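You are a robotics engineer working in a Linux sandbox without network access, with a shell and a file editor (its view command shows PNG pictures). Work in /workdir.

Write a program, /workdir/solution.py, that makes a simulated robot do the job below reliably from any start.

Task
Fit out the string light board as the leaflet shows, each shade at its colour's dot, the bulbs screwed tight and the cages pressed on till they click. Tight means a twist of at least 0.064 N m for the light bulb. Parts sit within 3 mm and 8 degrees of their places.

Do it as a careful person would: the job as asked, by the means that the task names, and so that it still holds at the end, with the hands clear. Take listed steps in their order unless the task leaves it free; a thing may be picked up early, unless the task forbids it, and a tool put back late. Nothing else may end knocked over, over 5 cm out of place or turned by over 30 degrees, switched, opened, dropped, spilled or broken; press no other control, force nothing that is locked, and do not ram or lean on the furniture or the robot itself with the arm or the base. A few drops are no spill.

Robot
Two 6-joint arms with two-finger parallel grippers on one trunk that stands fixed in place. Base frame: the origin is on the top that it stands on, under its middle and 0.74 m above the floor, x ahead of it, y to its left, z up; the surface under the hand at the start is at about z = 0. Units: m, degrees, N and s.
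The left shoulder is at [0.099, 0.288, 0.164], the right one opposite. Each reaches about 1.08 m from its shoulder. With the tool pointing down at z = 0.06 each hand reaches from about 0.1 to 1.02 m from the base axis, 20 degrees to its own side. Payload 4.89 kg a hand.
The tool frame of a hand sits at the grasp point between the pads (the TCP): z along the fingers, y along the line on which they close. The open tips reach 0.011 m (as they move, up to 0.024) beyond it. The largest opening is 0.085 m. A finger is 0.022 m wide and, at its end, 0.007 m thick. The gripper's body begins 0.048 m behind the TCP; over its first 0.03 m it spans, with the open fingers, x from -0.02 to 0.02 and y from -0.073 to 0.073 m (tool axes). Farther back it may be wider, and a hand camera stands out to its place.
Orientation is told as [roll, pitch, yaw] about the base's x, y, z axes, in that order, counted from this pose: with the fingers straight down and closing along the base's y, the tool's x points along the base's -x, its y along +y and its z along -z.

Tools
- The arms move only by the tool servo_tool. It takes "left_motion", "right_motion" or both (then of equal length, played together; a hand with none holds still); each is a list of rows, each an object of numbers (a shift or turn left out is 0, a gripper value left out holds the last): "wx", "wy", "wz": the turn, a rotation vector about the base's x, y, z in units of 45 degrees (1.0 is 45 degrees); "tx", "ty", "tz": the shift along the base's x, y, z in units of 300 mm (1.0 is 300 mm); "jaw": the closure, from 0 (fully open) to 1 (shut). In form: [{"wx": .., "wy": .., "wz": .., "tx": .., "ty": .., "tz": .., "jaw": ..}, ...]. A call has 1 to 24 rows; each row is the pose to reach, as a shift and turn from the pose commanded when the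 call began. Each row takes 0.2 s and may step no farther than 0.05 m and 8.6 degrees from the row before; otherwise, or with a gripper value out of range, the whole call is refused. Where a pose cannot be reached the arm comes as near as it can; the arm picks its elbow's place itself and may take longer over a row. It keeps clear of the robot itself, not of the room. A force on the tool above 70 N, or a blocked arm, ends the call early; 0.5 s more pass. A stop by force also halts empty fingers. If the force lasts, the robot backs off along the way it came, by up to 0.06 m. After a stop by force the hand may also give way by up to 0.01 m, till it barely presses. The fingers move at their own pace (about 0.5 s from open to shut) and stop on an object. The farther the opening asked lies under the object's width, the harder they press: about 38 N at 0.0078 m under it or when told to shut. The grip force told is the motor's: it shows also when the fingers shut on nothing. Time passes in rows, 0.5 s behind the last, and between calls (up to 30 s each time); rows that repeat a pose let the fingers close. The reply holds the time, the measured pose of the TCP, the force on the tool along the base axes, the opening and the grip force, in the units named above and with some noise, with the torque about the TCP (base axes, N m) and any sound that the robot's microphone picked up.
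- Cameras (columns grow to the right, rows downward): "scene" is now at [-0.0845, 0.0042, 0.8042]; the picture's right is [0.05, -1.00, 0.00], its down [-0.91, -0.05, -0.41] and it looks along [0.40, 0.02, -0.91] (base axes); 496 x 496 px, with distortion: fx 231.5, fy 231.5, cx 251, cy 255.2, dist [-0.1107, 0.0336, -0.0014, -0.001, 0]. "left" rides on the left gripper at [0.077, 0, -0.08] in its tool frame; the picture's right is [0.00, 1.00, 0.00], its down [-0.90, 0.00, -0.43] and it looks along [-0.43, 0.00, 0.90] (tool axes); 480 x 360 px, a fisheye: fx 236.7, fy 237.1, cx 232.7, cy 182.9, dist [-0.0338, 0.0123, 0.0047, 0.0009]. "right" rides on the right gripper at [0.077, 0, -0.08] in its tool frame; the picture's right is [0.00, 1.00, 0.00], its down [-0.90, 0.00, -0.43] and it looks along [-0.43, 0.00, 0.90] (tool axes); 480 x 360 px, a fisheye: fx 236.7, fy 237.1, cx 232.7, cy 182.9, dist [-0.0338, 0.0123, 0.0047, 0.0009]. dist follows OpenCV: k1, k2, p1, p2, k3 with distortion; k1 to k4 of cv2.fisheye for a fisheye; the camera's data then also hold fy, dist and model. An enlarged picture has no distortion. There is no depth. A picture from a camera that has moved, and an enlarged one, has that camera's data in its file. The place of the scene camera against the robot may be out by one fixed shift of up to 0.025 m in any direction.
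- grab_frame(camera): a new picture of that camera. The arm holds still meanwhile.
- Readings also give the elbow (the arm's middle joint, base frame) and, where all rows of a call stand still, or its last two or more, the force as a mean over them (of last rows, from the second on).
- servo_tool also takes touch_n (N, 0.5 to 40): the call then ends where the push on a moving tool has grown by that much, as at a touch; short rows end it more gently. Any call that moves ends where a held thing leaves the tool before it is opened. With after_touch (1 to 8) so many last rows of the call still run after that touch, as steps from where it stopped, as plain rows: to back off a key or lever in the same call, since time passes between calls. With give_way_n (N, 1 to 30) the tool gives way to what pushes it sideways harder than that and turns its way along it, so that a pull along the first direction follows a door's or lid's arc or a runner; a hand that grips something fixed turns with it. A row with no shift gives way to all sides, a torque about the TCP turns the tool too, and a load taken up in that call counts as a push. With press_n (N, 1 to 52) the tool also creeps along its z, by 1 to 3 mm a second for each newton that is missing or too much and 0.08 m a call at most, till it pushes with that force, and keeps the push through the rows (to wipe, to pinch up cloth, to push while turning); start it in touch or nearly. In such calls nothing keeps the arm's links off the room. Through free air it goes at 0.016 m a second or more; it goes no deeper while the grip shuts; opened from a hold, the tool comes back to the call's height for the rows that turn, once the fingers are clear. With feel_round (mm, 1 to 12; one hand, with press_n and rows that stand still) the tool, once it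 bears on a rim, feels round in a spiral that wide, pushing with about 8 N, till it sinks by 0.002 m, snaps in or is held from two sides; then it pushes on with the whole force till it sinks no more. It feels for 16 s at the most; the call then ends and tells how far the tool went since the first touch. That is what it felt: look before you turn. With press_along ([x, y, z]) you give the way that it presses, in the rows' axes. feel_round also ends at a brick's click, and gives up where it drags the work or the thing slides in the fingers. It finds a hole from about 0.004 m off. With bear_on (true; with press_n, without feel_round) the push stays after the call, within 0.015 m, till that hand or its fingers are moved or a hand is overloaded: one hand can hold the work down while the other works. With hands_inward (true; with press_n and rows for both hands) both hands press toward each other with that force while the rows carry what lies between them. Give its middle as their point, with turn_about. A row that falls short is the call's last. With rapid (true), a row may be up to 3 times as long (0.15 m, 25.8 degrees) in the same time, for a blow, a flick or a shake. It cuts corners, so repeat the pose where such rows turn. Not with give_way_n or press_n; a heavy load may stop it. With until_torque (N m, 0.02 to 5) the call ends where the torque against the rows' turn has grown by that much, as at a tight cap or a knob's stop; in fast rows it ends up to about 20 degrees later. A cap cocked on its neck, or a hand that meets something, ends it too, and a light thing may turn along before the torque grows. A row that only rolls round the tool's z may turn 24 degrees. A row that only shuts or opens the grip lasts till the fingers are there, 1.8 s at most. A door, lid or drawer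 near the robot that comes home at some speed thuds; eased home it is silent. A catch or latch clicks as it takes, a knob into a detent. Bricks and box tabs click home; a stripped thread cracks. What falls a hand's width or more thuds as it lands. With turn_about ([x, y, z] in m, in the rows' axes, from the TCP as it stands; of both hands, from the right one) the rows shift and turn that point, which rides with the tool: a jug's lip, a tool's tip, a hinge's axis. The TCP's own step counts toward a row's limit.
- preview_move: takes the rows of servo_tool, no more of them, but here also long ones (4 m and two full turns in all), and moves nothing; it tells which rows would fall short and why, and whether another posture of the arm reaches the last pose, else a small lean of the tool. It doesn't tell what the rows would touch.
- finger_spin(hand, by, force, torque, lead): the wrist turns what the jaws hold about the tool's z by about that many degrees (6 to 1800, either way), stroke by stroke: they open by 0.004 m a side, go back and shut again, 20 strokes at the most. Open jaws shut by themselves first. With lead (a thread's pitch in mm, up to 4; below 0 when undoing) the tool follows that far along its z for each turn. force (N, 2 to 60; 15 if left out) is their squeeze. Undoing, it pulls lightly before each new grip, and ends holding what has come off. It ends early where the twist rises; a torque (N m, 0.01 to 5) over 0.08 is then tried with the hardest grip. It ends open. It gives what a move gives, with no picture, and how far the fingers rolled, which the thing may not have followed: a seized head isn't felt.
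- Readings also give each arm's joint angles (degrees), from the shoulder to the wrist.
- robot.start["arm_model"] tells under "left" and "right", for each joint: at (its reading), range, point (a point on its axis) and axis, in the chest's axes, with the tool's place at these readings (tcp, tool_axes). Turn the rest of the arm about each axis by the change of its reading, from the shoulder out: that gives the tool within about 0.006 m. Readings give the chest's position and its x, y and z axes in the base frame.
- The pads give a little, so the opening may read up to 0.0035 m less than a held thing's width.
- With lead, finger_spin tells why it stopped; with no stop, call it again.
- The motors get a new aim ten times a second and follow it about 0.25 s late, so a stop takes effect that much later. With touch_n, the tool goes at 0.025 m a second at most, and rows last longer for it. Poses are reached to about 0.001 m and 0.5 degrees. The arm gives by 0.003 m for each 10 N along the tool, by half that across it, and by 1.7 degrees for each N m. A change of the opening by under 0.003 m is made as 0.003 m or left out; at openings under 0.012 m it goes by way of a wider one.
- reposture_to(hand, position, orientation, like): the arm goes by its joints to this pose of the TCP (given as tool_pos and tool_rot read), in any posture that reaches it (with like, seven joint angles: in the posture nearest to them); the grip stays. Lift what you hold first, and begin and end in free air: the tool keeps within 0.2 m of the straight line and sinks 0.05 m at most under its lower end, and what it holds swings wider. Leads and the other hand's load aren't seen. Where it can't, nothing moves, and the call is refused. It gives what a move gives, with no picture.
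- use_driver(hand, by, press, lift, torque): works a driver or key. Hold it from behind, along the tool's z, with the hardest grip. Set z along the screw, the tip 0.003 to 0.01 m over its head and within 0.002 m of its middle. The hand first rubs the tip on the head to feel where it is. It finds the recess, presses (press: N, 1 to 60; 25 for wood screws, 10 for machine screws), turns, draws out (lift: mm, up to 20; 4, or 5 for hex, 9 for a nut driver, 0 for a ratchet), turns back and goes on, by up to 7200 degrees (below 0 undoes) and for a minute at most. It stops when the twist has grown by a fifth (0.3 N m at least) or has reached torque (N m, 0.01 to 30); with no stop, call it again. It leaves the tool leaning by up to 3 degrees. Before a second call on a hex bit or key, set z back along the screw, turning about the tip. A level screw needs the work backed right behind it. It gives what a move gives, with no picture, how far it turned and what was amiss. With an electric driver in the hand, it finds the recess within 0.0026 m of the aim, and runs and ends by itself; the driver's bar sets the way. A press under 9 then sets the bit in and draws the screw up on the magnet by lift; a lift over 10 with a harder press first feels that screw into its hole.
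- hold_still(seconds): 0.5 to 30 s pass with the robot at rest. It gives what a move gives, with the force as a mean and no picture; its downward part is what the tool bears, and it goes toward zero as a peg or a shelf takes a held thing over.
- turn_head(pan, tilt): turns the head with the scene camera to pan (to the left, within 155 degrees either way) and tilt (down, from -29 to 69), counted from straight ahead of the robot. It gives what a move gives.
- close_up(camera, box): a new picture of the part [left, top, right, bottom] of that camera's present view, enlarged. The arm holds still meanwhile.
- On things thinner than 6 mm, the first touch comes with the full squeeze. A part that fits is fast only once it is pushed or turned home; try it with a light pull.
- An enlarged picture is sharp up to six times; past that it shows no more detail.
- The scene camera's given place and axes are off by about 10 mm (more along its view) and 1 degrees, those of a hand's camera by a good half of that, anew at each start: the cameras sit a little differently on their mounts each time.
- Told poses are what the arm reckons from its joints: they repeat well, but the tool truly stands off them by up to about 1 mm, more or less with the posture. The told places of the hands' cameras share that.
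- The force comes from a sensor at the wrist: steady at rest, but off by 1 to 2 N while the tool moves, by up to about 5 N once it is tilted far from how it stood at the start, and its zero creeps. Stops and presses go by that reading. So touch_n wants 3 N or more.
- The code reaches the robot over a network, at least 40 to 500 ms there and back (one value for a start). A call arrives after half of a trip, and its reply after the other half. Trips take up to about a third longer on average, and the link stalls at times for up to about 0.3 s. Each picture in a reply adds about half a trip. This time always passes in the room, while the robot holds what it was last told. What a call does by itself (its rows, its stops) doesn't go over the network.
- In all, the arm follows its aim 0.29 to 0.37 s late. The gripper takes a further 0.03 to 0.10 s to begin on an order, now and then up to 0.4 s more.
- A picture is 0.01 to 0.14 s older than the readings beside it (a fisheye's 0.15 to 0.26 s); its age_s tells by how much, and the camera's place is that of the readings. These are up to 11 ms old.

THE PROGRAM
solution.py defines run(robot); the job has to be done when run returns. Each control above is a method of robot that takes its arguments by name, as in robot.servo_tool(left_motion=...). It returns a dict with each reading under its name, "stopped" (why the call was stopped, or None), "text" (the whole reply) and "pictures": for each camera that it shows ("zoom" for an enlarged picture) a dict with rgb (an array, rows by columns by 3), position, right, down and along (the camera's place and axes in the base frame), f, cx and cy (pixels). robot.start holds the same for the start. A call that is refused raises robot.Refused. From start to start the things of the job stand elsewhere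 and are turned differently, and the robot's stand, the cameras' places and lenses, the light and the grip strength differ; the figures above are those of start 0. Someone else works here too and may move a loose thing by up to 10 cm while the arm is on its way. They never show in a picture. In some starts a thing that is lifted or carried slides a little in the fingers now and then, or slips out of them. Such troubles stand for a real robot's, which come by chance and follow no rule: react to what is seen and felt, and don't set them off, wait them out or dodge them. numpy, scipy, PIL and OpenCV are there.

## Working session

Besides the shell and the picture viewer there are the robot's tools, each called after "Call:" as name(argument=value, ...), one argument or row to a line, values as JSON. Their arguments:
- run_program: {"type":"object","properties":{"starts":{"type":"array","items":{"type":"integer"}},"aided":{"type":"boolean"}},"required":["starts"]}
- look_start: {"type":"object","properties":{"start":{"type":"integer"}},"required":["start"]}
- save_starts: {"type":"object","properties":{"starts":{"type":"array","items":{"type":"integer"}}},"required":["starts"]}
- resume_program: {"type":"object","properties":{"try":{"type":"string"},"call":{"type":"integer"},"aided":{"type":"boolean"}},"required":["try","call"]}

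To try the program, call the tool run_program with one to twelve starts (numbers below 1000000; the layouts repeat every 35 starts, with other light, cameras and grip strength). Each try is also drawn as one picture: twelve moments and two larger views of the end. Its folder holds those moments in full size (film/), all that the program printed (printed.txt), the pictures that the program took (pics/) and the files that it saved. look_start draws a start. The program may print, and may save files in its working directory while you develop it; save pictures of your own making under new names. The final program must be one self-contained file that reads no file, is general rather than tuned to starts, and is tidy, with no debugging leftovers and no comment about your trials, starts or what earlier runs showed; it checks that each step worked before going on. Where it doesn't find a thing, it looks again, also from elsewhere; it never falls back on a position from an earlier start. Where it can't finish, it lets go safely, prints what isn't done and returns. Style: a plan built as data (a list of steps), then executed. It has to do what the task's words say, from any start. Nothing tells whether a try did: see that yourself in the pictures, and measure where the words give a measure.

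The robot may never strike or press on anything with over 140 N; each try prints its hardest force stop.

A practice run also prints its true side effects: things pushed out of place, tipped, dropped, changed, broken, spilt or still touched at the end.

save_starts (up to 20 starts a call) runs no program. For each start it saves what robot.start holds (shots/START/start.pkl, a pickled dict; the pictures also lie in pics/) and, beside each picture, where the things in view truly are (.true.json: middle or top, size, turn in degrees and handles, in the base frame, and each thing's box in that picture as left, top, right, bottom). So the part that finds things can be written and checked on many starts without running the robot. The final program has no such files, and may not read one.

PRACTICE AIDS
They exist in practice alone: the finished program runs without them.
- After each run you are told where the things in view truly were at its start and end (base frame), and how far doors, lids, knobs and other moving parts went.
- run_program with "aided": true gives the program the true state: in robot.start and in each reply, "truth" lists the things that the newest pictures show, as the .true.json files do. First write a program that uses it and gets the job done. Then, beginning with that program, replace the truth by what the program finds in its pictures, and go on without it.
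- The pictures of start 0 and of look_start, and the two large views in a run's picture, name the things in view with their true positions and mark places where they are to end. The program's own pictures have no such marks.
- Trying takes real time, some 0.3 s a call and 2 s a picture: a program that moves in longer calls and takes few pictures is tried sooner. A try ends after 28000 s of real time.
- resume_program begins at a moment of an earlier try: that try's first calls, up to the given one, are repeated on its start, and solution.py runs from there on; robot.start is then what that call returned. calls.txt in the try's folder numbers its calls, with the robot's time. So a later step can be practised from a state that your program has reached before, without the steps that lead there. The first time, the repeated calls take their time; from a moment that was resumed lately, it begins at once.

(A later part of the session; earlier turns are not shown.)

```bash
cd /workdir && cat src/g_job.py
```

```text
# ---------------------------------------------------------------- the work

# Where the left hand looks from; the right one does the same, mirrored.
SURVEY = [hand_pose(*view) for view in (
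    ((0.32, 0.60, 0.32), 0, 25), ((0.42, 0.42, 0.34), 0, 15), ((0.52, 0.26, 0.36), 0, 15),
    ((0.42, 0.12, 0.34), 0, 15), ((0.28, 0.12, 0.28), 0, 25), ((0.33, 0.33, 0.28), 0, 30))]
FURTHER_SURVEY = [hand_pose(*view) for view in (
    ((0.48, 0.50, 0.32), 0, 0), ((0.38, 0.22, 0.24), -60, 20), ((0.36, 0.0, 0.24), -60, 20),
    ((0.20, 0.0, 0.24), -90, 20), ((0.20, -0.2, 0.28), -90, 0), ((0.24, 0.68, 0.28), 90, 20))]
CALIBRATION = [hand_pose((0, 0, 0.25)), shift(z=0.14) @ turn(x=25) @ hand_pose((0, 0, 0)),
               hand_pose((-0.04, 0, 0.14), 0, -25),
               *(hand_pose((-0.07, 0.04, 0.15), yaw) for yaw in (60, 0, -60, -120, -170))]

THREAD_LEAD = 0.003
FIRST_TURN = 150      # degrees by which a bulb is started in its thread
STROKE = 320          # degrees that the wrist turns with one grip
BINDING_TURN = 110    # degrees before its end from where a bulb is turned gently
TIGHT_TWIST = 0.10    # N m, well over the 0.064 asked for
ATTEMPTS = 8

Step = namedtuple("Step", "action shape socket")


class Job:
    """The steps of the work. Each raises Setback if it didn't work, and can then be run again."""

    def __init__(self, robot):
        self.rig, self.bench = Rig(robot), Bench()
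        self.hand = self.rig.hands[0]    # the hand at work
        self.pick = None                 # the way last chosen to take a part
        self.calibrated = set()
        self.begun = set()               # (shape, socket) for each part that has been brought to the board

    def move(self, hand, goal, opening=None):
        self.rig.travel(hand, goal, self.bench.solids(), opening)

    def make_way(self, hand, goal=None):
        """Has the other hand parked, and so that this one can get to the goal."""
        other, solids = self.rig.other(hand), self.bench.solids()
        for park in sorted(map(other.arm.sided, PARKS), key=lambda park: not near(park, other.aim, 0.01, 5)):
            if self.rig.route(other, park, solids) is not None and (
                    goal is None or self.rig.route(hand, goal, solids, other_pose=park) is not None):
                return self.move(other, park)
        raise Setback(f"the {other.name} arm can't make way")

    # ------------------------------------------------ looking

    def look_from(self, hand, poses):
        """Whole views from those of the poses that the hand can get to."""
        self.make_way(hand)
        self.hand, views = hand, []
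        for pose in poses:
            if self.rig.route(hand, pose, self.bench.solids(), gripper_balls(FULL_OPENING)) is not None:
                self.move(hand, pose, FULL_OPENING)
                views.append(self.rig.picture(hand))
        return views

    def look_round(self, poses):
        hands = (self.hand, self.rig.other(self.hand))
        return [view for hand in hands for view in self.look_from(hand, map(hand.arm.sided, poses))]

    def survey(self):
        """Finds everything on the table afresh; looks from other places too if something is missing."""
        bench = self.bench
        views = self.look_round(SURVEY)
        try:
            bench.find_fixtures(views)
        except Setback:
            bench.find_fixtures(self.look_round(FURTHER_SURVEY))
        for hand in (self.hand, self.rig.other(self.hand)):
            if hand not in self.calibrated:
                self.calibrate(hand)
        bench.find_loose(views, anyhow=False)
        if bench.not_there[1:] or any(map(bench.missing, STOCK)):
            bench.find_loose(views + self.look_round(FURTHER_SURVEY), anyhow=True)

    def calibrate(self, hand):
        board = self.bench.board
        views = self.look_from(hand, [board @ hand.arm.sided(pose) for pose in CALIBRATION])
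        agreed = 0
        if len(views) > 5:
            board, _ = calibrate(views, [match([view], BOARD_BLOTS[1:], [board], 0.016, (0.06, 0.18), 0.0015)[0][1]
                                         for view in views])
            board, agreed = calibrate(views, [board] * len(views))
        if agreed < 0.55:
            hand.camera.correction = np.eye(4)
            raise Setback(f"the {hand.name} camera's views of the dots don't agree")
        self.bench.board = board
        self.calibrated.add(hand)

    def sight_part(self, hand, part):
        """A close look at a loose part and its neighbours."""
        reach = (part.shape.size + 0.02) * np.concatenate([np.eye(3), -np.eye(3)])
        view = self.rig.picture(hand, part.pose[:3, 3] + reach)
        pose = locate(view, part.shape, part.pose)
        if pose is None:
            self.bench.not_there.append(part)
            self.bench.stale = True
            raise Setback(f"the {part.shape.kind} is not where it was seen")
        part.pose = pose
        self.bench.tray = fit_tray([view], self.bench.tray, 0.004)
        for other in self.bench.loose:
            if other is not part and near(other.pose, pose, 0.1, np.inf):
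                seen, support = fit([view], other.shape.outline, other.pose, (0.005, 0.005, 0.001, 1, 1, 8))
                other.pose = seen if support > 1.3 * other.shape.plain else other.pose

    def sight_socket(self, hand, socket, points):
        """A close-up of the points and the dots round a socket, from which the board's pose is renewed."""
        bench, middle = self.bench, np.clip(socket, 1, 3)
        dots = box_corners((DOT_X - 0.012,), SOCKET_Y[[middle - 1, middle + 1]] + (0.012, -0.012), (DOT_Z,))
        view = self.rig.picture(hand, np.concatenate([carry(bench.board, dots), points]))
        board, support = fit_board([view], bench.board)
        if support < 0.45:
            bench.stale = True
            self.move(hand, bench.board @ hand_pose((0, 0, 0.26)))
            whole = self.rig.picture(hand)
            bench.find_board([whole])
            bench.board = fit_board([whole], bench.board)[0]
            raise Setback("the board is not where it was seen")
        bench.board = board
        return view

    def sight_load(self, hand, view):
        """Renews where the held part is in the fingers: it may have slid down, or else swung between them.

        Held from its top, it is midway between the fingers; the camera's place is trimmed till it shows so.
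        """
        shape = LOOK_IN_FINGERS.get(hand.load, hand.load)
        taken, middle, support = hand.pose @ hand.grasp, shift(*hand.grasp[:3, 3]), 0
        if fit_to_place(hand):
            guesses = [shift(z=-slid) @ taken for slid in np.arange(0, 0.45 * shape.half_length + 0.002, 0.003)]
            pose, support = best_fit([view], shape, guesses, (0.002, 0.002, 0.003, 0.3, 0.3, 0.3))
            if support > 1.2 * shape.plain:
                hand.camera.correction = shift(-carry(inverse(hand.pose), pose[:3, 3])[1]) @ hand.camera.correction
        if support < shape.plain and not shape.flat:
            guesses = [hand.pose @ shift(z=slid) @ middle @ turn(y=swung) @ inverse(middle) @ hand.grasp
                       for swung in (0, 12, -12, 24, -24) for slid in (0, 0.005)]
            pose, support = best_fit([view], shape, guesses, (0.002, 0.002, 0.002, 1.5, 8, 1.5), hand.pose[:3, :3])
        if support < shape.plain:
            self.put_down(hand)
            raise Setback("the part is not in the fingers as it was taken")
        hand.grasp = centred(inverse(hand.pose) @ pose)

    def inspect(self, step, height):
        """A close-up of the place over the step's socket where its part is to be."""
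        hand, bench, shape = self.hand, self.bench, step.shape
        above = bench.seat(step.socket, SEAT_HEIGHT[shape.kind] + shape.half_length) @ hand_pose((0, 0, 0.05))
        self.make_way(hand, above)
        self.move(hand, above)
        return self.sight_socket(hand, step.socket, carry(bench.seat(step.socket, height), shape.balls[:, :3] * 1.5))

    def sits(self, step, view, height, leeway):
        """Whether the view shows the step's part upright on its socket, at this height or within the leeway of it."""
        guesses = [self.bench.seat(step.socket, height + high) for high in (0, 2 * leeway / 3, -2 * leeway / 3)]
        pose, support = best_fit([view], step.shape, guesses, (0.0015, 0.0015, 0.003, 1, 1, 1))
        return support > 1.3 * step.shape.plain and abs(pose[2, 3] - height) < leeway

    def perched(self, step, view):
        """The pose of the step's part if the view shows it on the socket in any way at all, else None."""
        shape, seat = step.shape, self.bench.seat(step.socket, SEAT_HEIGHT[step.shape.kind])
        guesses = [seat @ shift(z=high) @ turn(*tilt) for high in (0, 0.008, 0.016)
                   for tilt in ((0, 0), (0, 30), (0, -30), (25, 0), (-25, 0))]
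        pose, support = best_fit([view], shape, guesses, (0.0015, 0.0015, 0.006, 8, 8, 8))
        tinted = likeness(shape.colour, view.colours(carry(seat, circle(0.8 * shape.radius, 0.008))[None])).mean()
        return pose if support > 0.8 * shape.plain or (shape.flat and tinted > 0.25) else None

    def take_stock(self, step):
        """Notes whether the step's part is fitted, lies loose on its socket or isn't there; rights a cocked ring."""
        bench, key, height = self.bench, (step.shape, step.socket), SEAT_HEIGHT[step.shape.kind]
        for _ in range(4):
            view = self.inspect(step, height)
            seated = self.sits(step, view, *SEATED[step.shape.kind])
            pose = None if seated else self.perched(step, view)
            if pose is None or step.shape is not RING:
                break
            self.seat_ring(step, high_side(view, bench.seat(step.socket, COCKED_HEIGHT)))
        else:
            raise Setback("the ring hangs on the neck")
        bench.loose = [part for part in bench.loose if bench.socket_under(part) != step.socket]
        height = bench.fitted.pop(key, height)
        if seated:
            bench.fitted[key] = height
        elif pose is not None:
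            bench.loose.append(Part(step.shape, pose))
        else:
            bench.stale |= bench.missing(step.shape) > 0
        return seated

    # ------------------------------------------------ handling

    def close_on(self, hand, shape, hold, tool):
        """Goes in to a grasp and closes the fingers; lets go again if they don't find the part's width."""
        rig, opening = self.rig, hand.opening
        rig.slide(hand, tool @ shift(z=-min(HOVER, np.linalg.norm(hand.aim[:3, 3] - tool[:3, 3]))))
        if rig.slide(hand, tool, 0.045, touch_n=6):
            if not near(hand.pose, tool, 0.004, 5):
                raise Setback("the fingers met something on the way in")
            rig.slide(hand, hand.aim @ shift(z=tip_reach(opening) - tip_reach(hold.closed) - 0.0015))
        rig.grip(hand, hold.closed)
        found = hand.squeeze < 12 if shape is RING else -0.005 < hand.width - hold.width < 0.003
        if not (hand.holds() and found):
            rig.grip(hand, opening)
            raise Setback(f"the fingers didn't find the {shape.kind}")

    def fetch(self, step):
        """Takes a loose part for the step and lifts it: the one that lies on its socket, if any does."""
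        rig, bench, shape = self.rig, self.bench, step.shape
        if bench.stale or not bench.loose_parts(shape):
            self.survey()
        parts = bench.loose_parts(shape)
        if not parts:
            raise Setback(f"no {shape.kind} is to be seen")
        parts = [part for part in parts if bench.socket_under(part) == step.socket] or parts
        pick = self.pick = choose_pick(rig, bench, parts, rig.hands)
        hand = self.hand = pick.hand
        for _ in range(4):
            self.move(rig.other(hand), pick.park)
            self.move(hand, pick.tool @ shift(z=-HOVER), pick.opening)
            self.sight_part(hand, pick.part)
            pick = self.pick = choose_pick(rig, bench, [pick.part], [hand])
            if near(hand.aim, pick.tool @ shift(z=-HOVER), 0.012, 16) and near(rig.other(hand).aim, pick.park, 0.01, 5):
                break
        else:
            raise Setback(f"the {shape.kind} seems to lie differently at each look")
        if pick.gap < -0.007:
            raise Setback(f"no room for the fingers round the {shape.kind}")
        rig.follow(hand, [hand.aim], pick.opening)
        self.close_on(hand, shape, pick.hold, pick.tool)
        hand.load, hand.grasp = shape, centred(inverse(hand.pose) @ pick.part.pose)
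        rig.slide(hand, hand.aim @ shift(z=-0.045), 0.015)
        bench.loose.remove(pick.part)
        if pick.hold.cost == MAKESHIFT or (shape is RING and pick.part.pose[2, 3] > RING.half_length + 0.001):
            self.put_down(hand)
            raise Setback(f"the {shape.kind} had to be moved to where it can be taken well")

    def hand_over(self):
        """Passes the part to the other hand, which takes it from the top; stops short if it has shifted meanwhile."""
        rig, giver, taker = self.rig, self.hand, self.rig.other(self.hand)
        shape, hold = giver.load, HOLDS[giver.load.kind][0]
        self.make_way(giver)
        offer, take = choose_offer(rig, self.bench, giver, hold.width + 0.018)
        self.move(giver, offer)
        self.sight_load(giver, rig.picture(giver, carry(giver.pose @ giver.grasp, shape.balls[:, :3] * 1.6)))
        part = giver.pose @ giver.grasp
        tool = frame(part[:3, 3], part[:3, 2], -take[:3, 0]) @ inverse(hold.grasp)
        if near(tool, take, 0.007, 8):
            rig.travel(taker, tool @ shift(z=-HOVER), self.bench.solids() + [shape.solid(part)], hold.width + 0.018)
            self.close_on(taker, shape, hold, tool)
            taker.load, taker.grasp, self.hand = shape, centred(inverse(taker.pose) @ part), taker
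            self.let_go(giver, 0.06)

    def let_go(self, hand, back=0.03):
        hand.load = None
        self.rig.grip(hand, min(hand.width + 0.014, FULL_OPENING))
        self.rig.slide(hand, hand.aim @ shift(z=-back), 0.02)

    def put_down(self, hand):
        """Sets what the hand may hold on a free spot of the table."""
        rig, bench = self.rig, self.bench
        if hand.holds():
            self.make_way(hand)
            tool = choose_spot(rig, bench, hand)
            self.move(hand, shift(z=0.04) @ tool)
            rig.slide(hand, tool, 0.045, touch_n=4)
            bench.loose.append(Part(hand.load, hand.pose @ hand.grasp))
        else:
            bench.stale = True
        self.let_go(hand)

    def over_socket(self, step, height):
        """The pose of the hand that holds its part upright over the socket at this height."""
        grasp = self.hand.grasp
        return self.bench.seat(step.socket, height) @ inverse(frame(grasp[:3, 3], grasp[:3, 2], (-1, 0, 0)))

    # ------------------------------------------------ the steps

    def put_on(self, step):
        """Puts a part on its socket, unless it is seen to be there; a bulb is also started in its thread."""
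        rig, shape = self.rig, step.shape
        if self.hand.load is None:
            if (shape, step.socket) in self.begun and self.take_stock(step):
                return
            self.fetch(step)
        self.begun.add((shape, step.socket))
        self.line_up(step)
        hand, rig.heard = self.hand, ""
        if shape is not RING:    # squashed by the fingers, a ring fits over the neck only as they open
            self.lower(hand, step)
        if shape is BULB:
            self.start_thread(hand, step)
        self.let_go(hand)
        if not self.take_stock(step):
            raise Setback(f"the {shape.kind} doesn't sit on its socket")

    def line_up(self, step):
        """Brings the held part upright over its socket, just clear of it, by what the camera shows of both."""
        shape = step.shape
        entry = ENTRY_HEIGHT[shape.kind] + shape.half_length
        for _ in range(6):
            if not fit_to_place(self.hand):
                self.hand_over()
                continue
            hand, above = self.hand, self.over_socket(step, entry + 0.008)
            self.make_way(hand, above)
            self.move(hand, above)
            points = carry(hand.pose @ hand.grasp, shape.balls[:, :3] * 1.6)
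            view = self.sight_socket(hand, step.socket, points)
            self.sight_load(hand, view)
            self.bench.board = fit_board([view], self.bench.board)[0]
            if fit_to_place(hand) and near(hand.pose, self.over_socket(step, entry + 0.008), 0.005, 4):
                return self.rig.home_in(hand, self.over_socket(step, entry + 0.001))
        raise Setback(f"the {shape.kind} doesn't stay put in the fingers")

    def lower(self, hand, step):
        """Lowers the part till it bears on its seat, feeling round for the way in if it catches."""
        def too_high():
            return (hand.pose @ hand.grasp)[2, 3] > height + 0.0025

        height = SEAT_HEIGHT[step.shape.kind]
        if not self.rig.slide(hand, self.over_socket(step, height - 0.007), 0.045, touch_n=4):
            raise Setback(f"the {step.shape.kind} met no seat")
        if too_high():
            self.rig.feel_round(hand)
        if too_high():
            raise Setback(f"the {step.shape.kind} caught on the way down")

    def seat_ring(self, step, high):
        """Levels a ring that hangs on the neck with its high side at this heading, then presses it down."""
        rig, bench = self.rig, self.bench

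        def edge_at(out, facing):
            """The shut fingers lean to the high side, with their low edge just over the neck, so far out."""
            edge = bench.seat(step.socket, ENTRY_HEIGHT["ring"] + 0.002)[:3, 3] + out * heading(high)
            return hand_pose(edge, high + 90 - 90 * facing, 25 * facing) @ shift(0.011 * facing, 0, -tip_reach(0))

        def tips_at(height, turned):
            return hand_pose(bench.seat(step.socket, height + tip_reach(0.027))[:3, 3], (high + turned + 90) % 180 - 90)

        def ease(way):
            hand, facing = way
            park = rig.other(hand).arm.sided(PARKS[0])
            body = rig.clearance(hand, approach(edge_at(0, facing), 0.025), [], gripper_balls(0), park)[1].min()
            return min(body, BODY_MARGIN) + 0.002 * (hand is self.hand) + 0.001 * facing * heading(high)[0]

        hand, facing = max(((hand, facing) for hand in rig.hands for facing in (1, -1)), key=ease)
        if hand is not self.hand:
            self.hand = hand
            self.inspect(step, COCKED_HEIGHT)
        self.make_way(hand, edge_at(-0.004, facing) @ shift(z=-0.025))
        self.move(hand, edge_at(-0.004, facing) @ shift(z=-0.025), 0.002)
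        rig.home_in(hand, edge_at(-0.004, facing) @ shift(z=-0.014))
        if not rig.slide(hand, edge_at(-0.004, facing), 0.002, touch_n=4):
            rig.slide(hand, edge_at(0.009, facing), 0.001, touch_n=8)
        rig.slide(hand, hand.aim @ shift(z=-0.022))
        for turned in (90, 0, 45, -45):
            self.move(hand, tips_at(0.08, turned), 0.027)
            rig.slide(hand, tips_at(0.054, turned), 0.002, touch_n=10)
            stuck = hand.pose[2, 3] > tips_at(0.0555, turned)[2, 3]
            rig.slide(hand, tips_at(0.08, turned), opening=0.05)
            if not stuck:
                return

    def start_thread(self, hand, step):
        """Turns the bulb a first bit about the socket's own axis."""
        axis = self.bench.seat(step.socket, 0)
        angles = np.arange(7.5, min(hand.arm.clockwise_room(hand.aim), FIRST_TURN), 7.5)
        screws = [axis @ turn(z=-angle) @ shift(z=-THREAD_LEAD * angle / 360) @ inverse(axis) for angle in angles]
        hand.load = None    # from here on it is not to be pulled at
        self.rig.follow(hand, [screw @ hand.aim for screw in screws], until_torque=0.08)
        if hand.holds() and (hand.pose @ hand.grasp)[2, 3] > SEAT_HEIGHT["bulb"] + 0.0025:
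            hand.load = BULB
            raise Setback("the bulb didn't take the thread")

    def tighten(self, step):
        """Screws a started bulb in, stroke by stroke, till the twist shows it tight."""
        self.put_on(step)
        rig, hand, bench, hold, key = self.rig, self.hand, self.bench, HOLDS["bulb"][0], (BULB, step.socket)
        bench.fitted[key] = min(bench.fitted[key], SEAT_HEIGHT["bulb"] - THREAD_LEAD * FIRST_TURN / 360)

        def wound_back():
            tool = bench.seat(step.socket, max(bench.fitted[key], TIGHT_HEIGHT)) @ inverse(hold.grasp)
            return tool @ turn(z=hand.arm.clockwise_room(tool) - STROKE)

        self.move(hand, wound_back() @ shift(z=-0.05), hold.width + 0.012)
        slack = rig.mean_twist(hand)
        for _ in range(6):
            self.close_on(hand, BULB, hold, wound_back())
            if self.stroke(hand, key, slack):
                break
            rig.grip(hand, hold.width + 0.012)
            rig.roll(hand, hand.arm.clockwise_room(hand.aim) - STROKE)
        else:
            raise Setback("the bulb turns without getting tight")
        self.let_go(hand)
        if not self.sits(step, self.inspect(step, TIGHT_HEIGHT), TIGHT_HEIGHT, 0.002):
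            raise Setback("the bulb is tight, but not down in its socket")
        bench.fitted[key] = TIGHT_HEIGHT

    def stroke(self, hand, key, slack):
        """Turns the held bulb till it is tight or the wrist is at its end, gently where it may bind."""
        rig, fitted, binds = self.rig, self.bench.fitted, False
        while (room := hand.arm.clockwise_room(hand.aim)) > 6:
            free = (fitted[key] - TIGHT_HEIGHT) / THREAD_LEAD * 360 - BINDING_TURN
            if binds:
                rig.roll(hand, 4)
                if hand.twist - slack > TIGHT_TWIST - 0.01 and rig.mean_twist(hand) - slack > TIGHT_TWIST:
                    return True
                binds = hand.twist - slack > 0.025
            else:
                degrees, pace = (min(free, room), 23) if free > 20 else (room, 6)
                binds = rig.roll(hand, degrees, pace, THREAD_LEAD, until_torque=0.06)
            fitted[key] -= THREAD_LEAD * (room - hand.arm.clockwise_room(hand.aim)) / 360
        return False

    def press(self, step):
        """Presses a cage home with the tips of the shut fingers."""
        self.put_on(step)
        rig, hand = self.rig, self.hand
        top = self.bench.seat(step.socket, SEAT_HEIGHT["cage"] + CAGE.half_length) @ hand_pose((0, 0, tip_reach(0)))
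        for force in (20, 30):
            self.move(hand, top @ shift(z=-0.018), 0.002)
            rig.slide(hand, top @ shift(z=-0.003))
            rig.slide(hand, top @ shift(z=0.016), 0.002, touch_n=force)
            rig.slide(hand, top @ shift(z=-0.018), rest=1)
            if "snap" in rig.heard or "click" in rig.heard:
                return
        raise Setback("the cage didn't click")

    # ------------------------------------------------ running a plan

    def rise(self):
        for hand in self.rig.hands:
            self.rig.slide(hand, raised(hand.aim, 0.36), 0.045)

    def recover(self, afresh):
        """After a setback: frees the hands that hold nothing and draws them back; afresh also puts a load down,
        parks both hands, changes hands, and looks round if anything is in doubt.
        """
        if self.pick:
            self.bench.mishaps.append(self.pick.tool)
        for hand in (self.rig.other(self.hand), self.hand):
            if hand.load is not None and not hand.holds():
                self.bench.stale |= self.bench.missing(hand.load) > 0
                hand.load = None
            if hand.load is None and hand.holds():
                self.rig.grip(hand, min(hand.width + 0.014, FULL_OPENING))
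            if hand.aim[2, 3] < 0.24:
                with suppress(Setback):
                    self.rig.slide(hand, hand.aim @ shift(z=-0.05), rest=2)
        if afresh:
            self.stand_clear()
            self.hand = self.rig.other(self.hand)
            if self.bench.stale:
                self.survey()

    def attempt(self, action, *arguments):
        """Runs an action, and again after each setback; tells whether it worked in the end."""
        for count in range(ATTEMPTS):
            try:
                if count:
                    self.recover(afresh=count % 2 == 0)
                action(self, *arguments)
                return True
            except Setback as setback:
                print(f"{action.__name__}: {setback}")
        return False

    def stand_clear(self):
        if self.hand.load is not None:
            self.put_down(self.hand)
        for hand in (self.hand, self.rig.other(self.hand)):
            self.make_way(hand)


PLAN = (
    [Step(Job.put_on, RING, socket) for socket in range(5)]
    + [Step(Job.put_on, SHADES[colour], socket) for socket, colour in enumerate(COLOURS)]
    + [Step(action, BULB, socket) for socket in range(5) for action in (Job.put_on, Job.tighten)]
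    + [Step(action, CAGE, socket) for socket in range(5) for action in (Job.put_on, Job.press)]
)


def run(robot):
    job = Job(robot)
    ready = job.attempt(Job.rise) and job.attempt(Job.survey)
    undone = []
    for step in PLAN:
        if not ready or any(step.socket == earlier.socket for earlier in undone):
            undone.append(step)
        elif not job.attempt(step.action, step):
            undone.append(step)
            job.attempt(Job.stand_clear)
    job.attempt(Job.stand_clear)
    for step in undone:
        print(f"Not done: {step.action.__name__} the {step.shape.kind} at the {COLOURS[step.socket]} dot")
    if not undone:
        print("The board is fitted out.")
```

```bash
cd /workdir && cat src/f_bench.py
```

```text
# ---------------------------------------------------------------- what is where

# The height of a part's middle when it has been put on its socket, and of the top that it is lowered over.
SEAT_HEIGHT = {"ring": 0.049, "shade": 0.0617, "bulb": 0.088, "cage": 0.096}
ENTRY_HEIGHT = {"ring": 0.061, "shade": 0.061, "bulb": 0.0705, "cage": 0.117}
# The height at which a part counts as put on, and the leeway; a bulb may be anywhere in its thread.
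SEATED = {"ring": (0.049, 0.002), "shade": (0.0617, 0.002), "bulb": (0.085, 0.007), "cage": (0.0955, 0.003)}
TIGHT_HEIGHT = 0.080     # of a bulb that is screwed home
COCKED_HEIGHT = 0.058    # of a ring that hangs cocked on the neck
STOCK = {RING: 5, BULB: 5, CAGE: 5, **dict.fromkeys(SHADES.values(), 1)}


@dataclass(eq=False)
class Part:
    shape: Shape
    pose: np.ndarray


class Bench:
    """The things on the table, as they were last seen."""

    def __init__(self):
        self.board = self.tray = self.leaflet = None
        self.loose, self.clutter = [], []
        self.fitted = {}       # (shape, socket): the height of that part's middle
        self.not_there = []    # parts that a close look didn't bear out
        self.mishaps = []      # poses of a hand taking a part that were followed by a setback
        self.stale = True

    def seat(self, socket, height):
        return self.board @ shift(0, SOCKET_Y[socket], height)

    def fitted_parts(self):
        return [Part(shape, self.seat(socket, height)) for (shape, socket), height in self.fitted.items()]

    def loose_parts(self, shape):
        return [part for part in self.loose if part.shape is shape]

    def socket_under(self, part):
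        """The socket that a loose part lies on, or None."""
        x, y, z = carry(inverse(self.board), part.pose[:3, 3])
        return next((k for k in range(5) if np.hypot(x, y - SOCKET_Y[k]) < 0.015 and z > 0.045), None)

    def missing(self, shape):
        return STOCK[shape] - sum(part.shape is shape for part in self.loose + self.fitted_parts())

    def bounds(self):
        return [TABLE, wall_at(NEAREST_WALL if self.leaflet is None else self.leaflet[0, 3] + LEAFLET_TO_WALL)]

    def things(self, but=None):
        """Everything on the table as solids."""
        if self.leaflet is None:
            return []
        parts = [part.shape.solid(part.pose) for part in self.loose + self.fitted_parts() if part is not but]
        return (placed(self.board, [PLANK, SWITCH_BOX] + SOCKETS) + placed(self.tray, [TRAY])
                + placed(self.leaflet, LEAFLET) + parts + self.clutter)

    def solids(self):
        return self.things() + self.bounds()

    def cover(self):
        """Balls that enclose the sockets and what is fitted on them."""
        return np.concatenate([moved_balls(self.board, SOCKET_COVER)]
                              + [moved_balls(part.pose, part.shape.cover) for part in self.fitted_parts()])

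    def find_board(self, views):
        views = best_views(views, np.array([*TABLE_CENTRE, 0]), 6) or views
        score, board = find_flat(views, BOARD_BLOTS, (0.16, 0.27)) if views else (0, None)
        if score < 0.12:
            raise Setback("the board is not to be seen")
        self.board = board

    def find_fixtures(self, views):
        """Finds the board, then the tray and the leaflet behind it."""
        self.find_board(views)
        behind = best_views(views, self.board[:3, 3] + (0.1, 0, 0), 4) or views
        self.tray = find_flat(behind, TRAY_BLOTS, (0.11, 0.17), self.board[:2, 3] + (0.13, 0), (0.07, 0.2))[1]
        self.leaflet = find_flat(behind, LEAFLET_BLOTS, (0.08, 0.26), self.board[:2, 3] + (0.22, 0), (0.12, 0.22))[1]

    def find_loose(self, views, anyhow):
        """Finds all parts that are still to be fitted, and whatever else is about."""
        for view in views:
            view.blockers = np.concatenate([view.blockers, self.cover()])
        self.tray = fit_tray(best_views(views, self.tray[:3, 3], 4), self.tray, 0.012)
        ignore = ARM_FEET + HEAD_POST[:1] + placed(self.leaflet, [Solid(shift(0.2), (0.2, 0.212, 0.3), 0)])
        self.loose = [part for part in self.loose if self.socket_under(part) is not None and part not in self.not_there]
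        self.clutter = []
        for shape in STOCK:
            if self.missing(shape):
                found = [(score + self.likelihood(shape, pose), pose)
                         for score, pose in find_parts(views, shape, ignore, anyhow)]
                for score, pose in sorted(found, key=lambda item: -item[0]):
                    others = [part.shape.solid(part.pose) for part in self.loose_parts(shape)]
                    apart = (gap_to(moved_balls(pose, shape.balls), others) > -0.008
                             and distances(pose[:3, 3], others) > 0.009)
                    if score > 0.25 and self.missing(shape) and apart:
                        self.loose.append(Part(shape, pose))
        self.clutter = find_clutter(views, self.things() + self.bounds()[1:] + ignore + HEAD_POST)
        self.stale = False

    def likelihood(self, shape, pose):
        """What speaks for or against a part being at a pose, apart from its looks."""
        tray = placed(self.tray, [TRAY])
        doubt = 0.15 * sum(part.shape is shape and near(part.pose, pose, 0.025, np.inf) for part in self.not_there)
        if shape is BULB and pose[2, 2] > 0.95:
            return (0.15 if distances(pose[:3, 3] * (1, 1, 0) + 0.013 * UP, tray) < -0.008 else -0.3) - doubt
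        sunk = gap_to(moved_balls(pose, shape.balls), tray + placed(self.board, [PLANK])) < -0.007
        return -0.3 * sunk - 0.08 * (abs(pose[2, 2]) > 0.1 and pose[2, 2] < 0.95) - doubt


# ---------------------------------------------------------------- ways to take a part

HOVER = 0.065    # how far back from a grasp the hand stops to look
PARKS = [hand_pose((0.12, 0.85, 0.38), 60), hand_pose((0.46, 0.62, 0.38)), hand_pose((-0.16, 0.84, 0.38), 100)]
RESTING_LEANS = {"ring": (0, 180), "shade": (0,), "bulb": (90,), "cage": (0, 90)}
OFFER_SPOTS = [(0.20, 0, 0.11), (0.23, 0, 0.14), (0.27, 0, 0.17), (0.30, 0, 0.22)]

# grasp: the part's pose in the tool frame; width: the part's there; closed: the opening to ask for.
# A hold that costs MAKESHIFT serves only to move the part to where it can be taken better.
MAKESHIFT = 0.9
ANY_TILT = range(30, 181, 15)
Hold = namedtuple("Hold", "grasp width closed cost")
Pick = namedtuple("Pick", "merit gap hand part hold tool opening park")


def holds(width, closed, at, depth, tilts, cost=0.0, corner=0.0, signs=(1, -1)):
    """Holds that put the point so far along the part's axis at this depth between the pads.

    A tilt of 0 is from the part's top, one of 90 from its side; with a plus sign, the top points to the camera's
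    side. With a corner, tilted fingers take the part that far off their middle, where their tips reach lowest.
    """
    return [Hold(shift(-corner * np.sign(np.tan(np.radians(tilt))), 0, depth) @ turn(y=180 - tilt) @ shift(z=-at),
                 width, closed, cost) for tilt in {sign * tilt for tilt in tilts for sign in signs}]


HOLDS = {
    "ring": [*holds(0.036, 0.022, -0.0027, 0.0239, [0]),
             *holds(0.036, 0.022, -0.0027, 0.0239, [15, 30], 0.3, 0.008),
             *holds(0.036, 0.022, -0.002, 0.0239, [40, 50], MAKESHIFT, 0.009),
             *holds(0.036, 0.022, 0, 0.012, [70, 90], MAKESHIFT)],
    "shade": [*holds(0.058, 0.0527, -0.0052, 0.0197, [0]),
              *holds(0.058, 0.0527, -0.0065, 0.0197, [15, 30], 0.2, 0.008),
              *holds(0.058, 0.0527, -0.004, 0.0197, [40, 50], MAKESHIFT, 0.008),
              *holds(0.058, 0.0527, 0, 0.008, [70, 90, 110], MAKESHIFT),
              *holds(0.058, 0.0527, 0.004, 0.0197, [138], MAKESHIFT, 0.008, signs=[1])],
    "bulb": [*holds(0.037, 0.033, 0, 0.024, [0]),
             *holds(0.029, 0.023, -0.019, 0.0075, [75, 90, 105], 0.3),
             *holds(0.029, 0.023, -0.019, 0.017, [90], 0.5),
             *holds(0.013, 0.007, -0.033, 0.012, [90], 0.45),
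             *holds(0.037, 0.032, 0.012, 0.014, ANY_TILT, MAKESHIFT),
             *holds(0.037, 0.032, 0.022, 0.014, [90], MAKESHIFT)],
    "cage": [*holds(0.051, 0.045, 0, 0.022, [0]),
             *holds(0.051, 0.045, -0.028, 0.004, [75, 90, 105], 0.3),
             *holds(0.051, 0.045, -0.019, 0.004, [90], 0.5),
             *holds(0.051, 0.045, 0.010, 0.008, ANY_TILT, MAKESHIFT)],
}


def centred(grasp):
    """A grasp as the closed fingers leave it: midway between them, with the part's axis square to their line."""
    axis = grasp[:3, 2] * (1, 0, 1)
    return frame(grasp[:3, 3] * (1, 0, 1), axis, np.cross((0, 1, 0), axis))


def fit_to_place(hand):
    """Whether the part is held enough from its top to be put on a socket."""
    return angle_between(hand.grasp[:3, 2], -UP) < 36


def approach(tool, length=HOVER):
    return np.array([tool @ shift(z=-back) for back in np.linspace(0, length, 4)])


def pick_options(bench, hand, part):
    """The ways in which this hand can reach the part, rated by the room that they leave round the gripper."""
    centre = part.pose[:3, 3]
    solids = [solid for solid in bench.things(part) + HEAD_POST + ARM_FEET if distances(centre, [solid]) < 0.2]
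    own = frame(centre, part.pose[:3, 2], UP if abs(part.pose[2, 2]) < 0.9 else hand.aim[:3, 0])
    spins = np.array([own @ turn(z=spin) for spin in range(0, 360, 10)])
    in_the_way = distances(centre * (1, 1, 0), placed(bench.board, [PLANK])) < 0
    for hold in HOLDS[part.shape.kind]:
        tools = spins @ inverse(hold.grasp)
        tools = tools[tools[:, 2, 2] < -0.62]
        if not len(tools):
            continue
        tips = box_corners((-0.011, 0.011), np.array([-1, 1]) * (hold.width / 2 + 0.012), (tip_reach(hold.closed),))
        too_low = np.maximum(0.0013 - carry(tools, tips)[..., 2].min(axis=1), 0) / -tools[:, 2, 2]
        tools[:, :3, 3] -= too_low[:, None] * tools[:, :3, 2]
        merit = (2 * in_the_way - hold.cost - 60 * too_low - 0.006 * angle_between(tools[:, :3, 2], -UP)
                 - 0.0015 * np.linalg.norm(turn_between(hand.aim, tools), axis=1)
                 - 0.4 * max(0, -hand.arm.side * centre[1]) - 0.15 * np.linalg.norm(hand.aim[:3, 3] - centre))
        for failed in bench.mishaps:
            alike = (np.abs(tools[:, :3, 1] @ failed[:3, 1]) > 0.92) & (tools[:, :3, 2] @ failed[:3, 2] > 0.98)
            merit -= 0.4 * alike * (np.linalg.norm(tools[:, :3, 3] - failed[:3, 3], axis=1) < 0.008)
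        able = hand.arm.posture(tools)[1] & (too_low < 0.5 * min(part.shape.half_length, part.shape.radius))
        ways = np.array([approach(tool) for tool in tools]).reshape(-1, 4, 4)
        for play, cost in ((0.018, 0), (0.011, 0.15), (0.006, 0.4)):
            gaps = gap_to(moved_balls(ways, gripper_balls(hold.width + play)), solids).reshape(-1, 4)
            gap = gaps.min(axis=1)
            rated = merit - cost + 180 * np.minimum(gap, 0.005) + 20 * np.minimum(gap, 0.02)
            for k in np.flatnonzero(able & (gaps[:, -1] > 0.003)):
                yield Pick(rated[k], gap[k], hand, part, hold, tools[k], hold.width + play, None)


def choose_pick(rig, bench, parts, hands):
    """The best way to take one of the parts, with a place for the other hand meanwhile."""
    options = sorted((pick for part in parts for hand in hands for pick in pick_options(bench, hand, part)),
                     key=lambda pick: -pick.merit)
    best = None
    for pick in options:
        if best and best.merit >= pick.merit - 0.02:
            break
        hand, other, balls = pick.hand, rig.other(pick.hand), gripper_balls(pick.opening)
        for park in map(other.arm.sided, PARKS):
            room, body = rig.clearance(hand, approach(pick.tool), bench.bounds(), balls, park)
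            merit = pick.merit - 30 * max(BODY_MARGIN - body.min(), 0) - 0.02 * (not near(park, other.aim, 0.01, 5))
            if (room.min() > 0 and body.min() > 0.002 and (best is None or merit > best.merit)
                    and rig.route(hand, pick.tool @ shift(z=-HOVER), bench.solids(), balls, park) is not None):
                best = pick._replace(merit=merit, park=park)
    if best is None:
        raise Setback(f"no way to take a {parts[0].shape.kind}")
    return best


def offer_options(giver):
    """Turns of the giving hand that point its part's top at the other hand, both leaning alike; best first."""
    side, options = giver.arm.side, []
    for lean in (30, 45, 60, 75, 90):
        for swing in (0, -25, 25):
            wanted = (turn(z=swing) @ turn(x=side * lean))[:3, 2]
            for roll in range(0, 360, 15):
                tool = turn(z=swing) @ turn(x=-side * lean) @ hand_pose((0, 0, 0), roll)
                options.append((angle_between((tool @ giver.grasp)[:3, 2], wanted) + 0.3 * abs(swing), tool))
    return [tool for cost, tool in sorted(options, key=lambda item: item[0]) if cost < 40]


def choose_offer(rig, bench, giver, opening):
    """Where the giver is to hold its part, and where the other hand then takes it from the top."""
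    taker, solids, options = rig.other(giver), bench.solids(), offer_options(giver)
    top = inverse(HOLDS[giver.load.kind][0].grasp)
    for spot in OFFER_SPOTS:
        for tool in options:
            offer = shift(*(spot - (tool @ giver.grasp)[:3, 3])) @ tool
            room, body = rig.clearance(giver, approach(offer), solids)
            if room.min() < ROOM_MARGIN or body.min() < BODY_MARGIN:
                continue
            takes = [offer @ giver.grasp @ turn(z=spin) @ top for spin in range(0, 360, 30)]
            ways = np.concatenate([approach(take) for take in takes])
            room, body = rig.clearance(taker, ways, solids, gripper_balls(opening), offer)
            gaps = np.minimum(room - 0.003, body).reshape(-1, 4).min(axis=1)
            if gaps.max() > 0.011 and rig.route(giver, offer, solids) is not None:
                return offer, takes[gaps.argmax()]
    raise Setback("no way to pass the part to the other hand")


def choose_spot(rig, bench, hand):
    """The pose of the hand that sets its part on a free spot before the board, as nearly at rest as may be."""
    solids, rests = bench.solids(), RESTING_LEANS[hand.load.kind]
    spots = grid((0.21, 0), (0.06, 0.21), 0.03, 0.02).reshape(-1, 3)
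    room = np.minimum(distances(spots, bench.things() + HEAD_POST + ARM_FEET), 0.08)
    appeal = 300 * room - 20 * np.linalg.norm(spots - hand.aim[:3, 3], axis=1)
    options = []
    for tilt in range(-75, 76, 15):
        for yaw in range(0, 360, 45):
            tool = hand_pose((0, 0, 0), yaw, tilt)
            part, balls = tool @ hand.grasp, moved_balls(tool, hand.balls())
            lows = balls[:, 2] - balls[:, 3]
            drop = lows[-len(hand.load.balls):].min() - lows.min()
            cost = min(abs(angle_between(part[:3, 2], UP) - lean) for lean in rests) + 0.2 * abs(tilt) + 1500 * drop
            for k in np.argsort(-appeal)[:12]:
                there = shift(*(spots[k, :2] - part[:2, 3]), 0.001 - lows.min()) @ tool
                options.append((cost - appeal[k] + 0.05 * abs(hand.arm.roll(there) - hand.arm.roll(hand.aim)), there))
    for _, tool in sorted(options, key=lambda item: item[0]):
        above = shift(z=0.04) @ tool
        ways = np.concatenate([[above], approach(tool, 0.03)])
        if (min(map(np.min, rig.clearance(hand, ways, bench.things() + bench.bounds()[1:]))) > 0.008
                and rig.clearance(hand, ways, [TABLE])[0].min() > 0 and rig.route(hand, above, solids) is not None):
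            return tool
    raise Setback("no free spot to put the part down")
```

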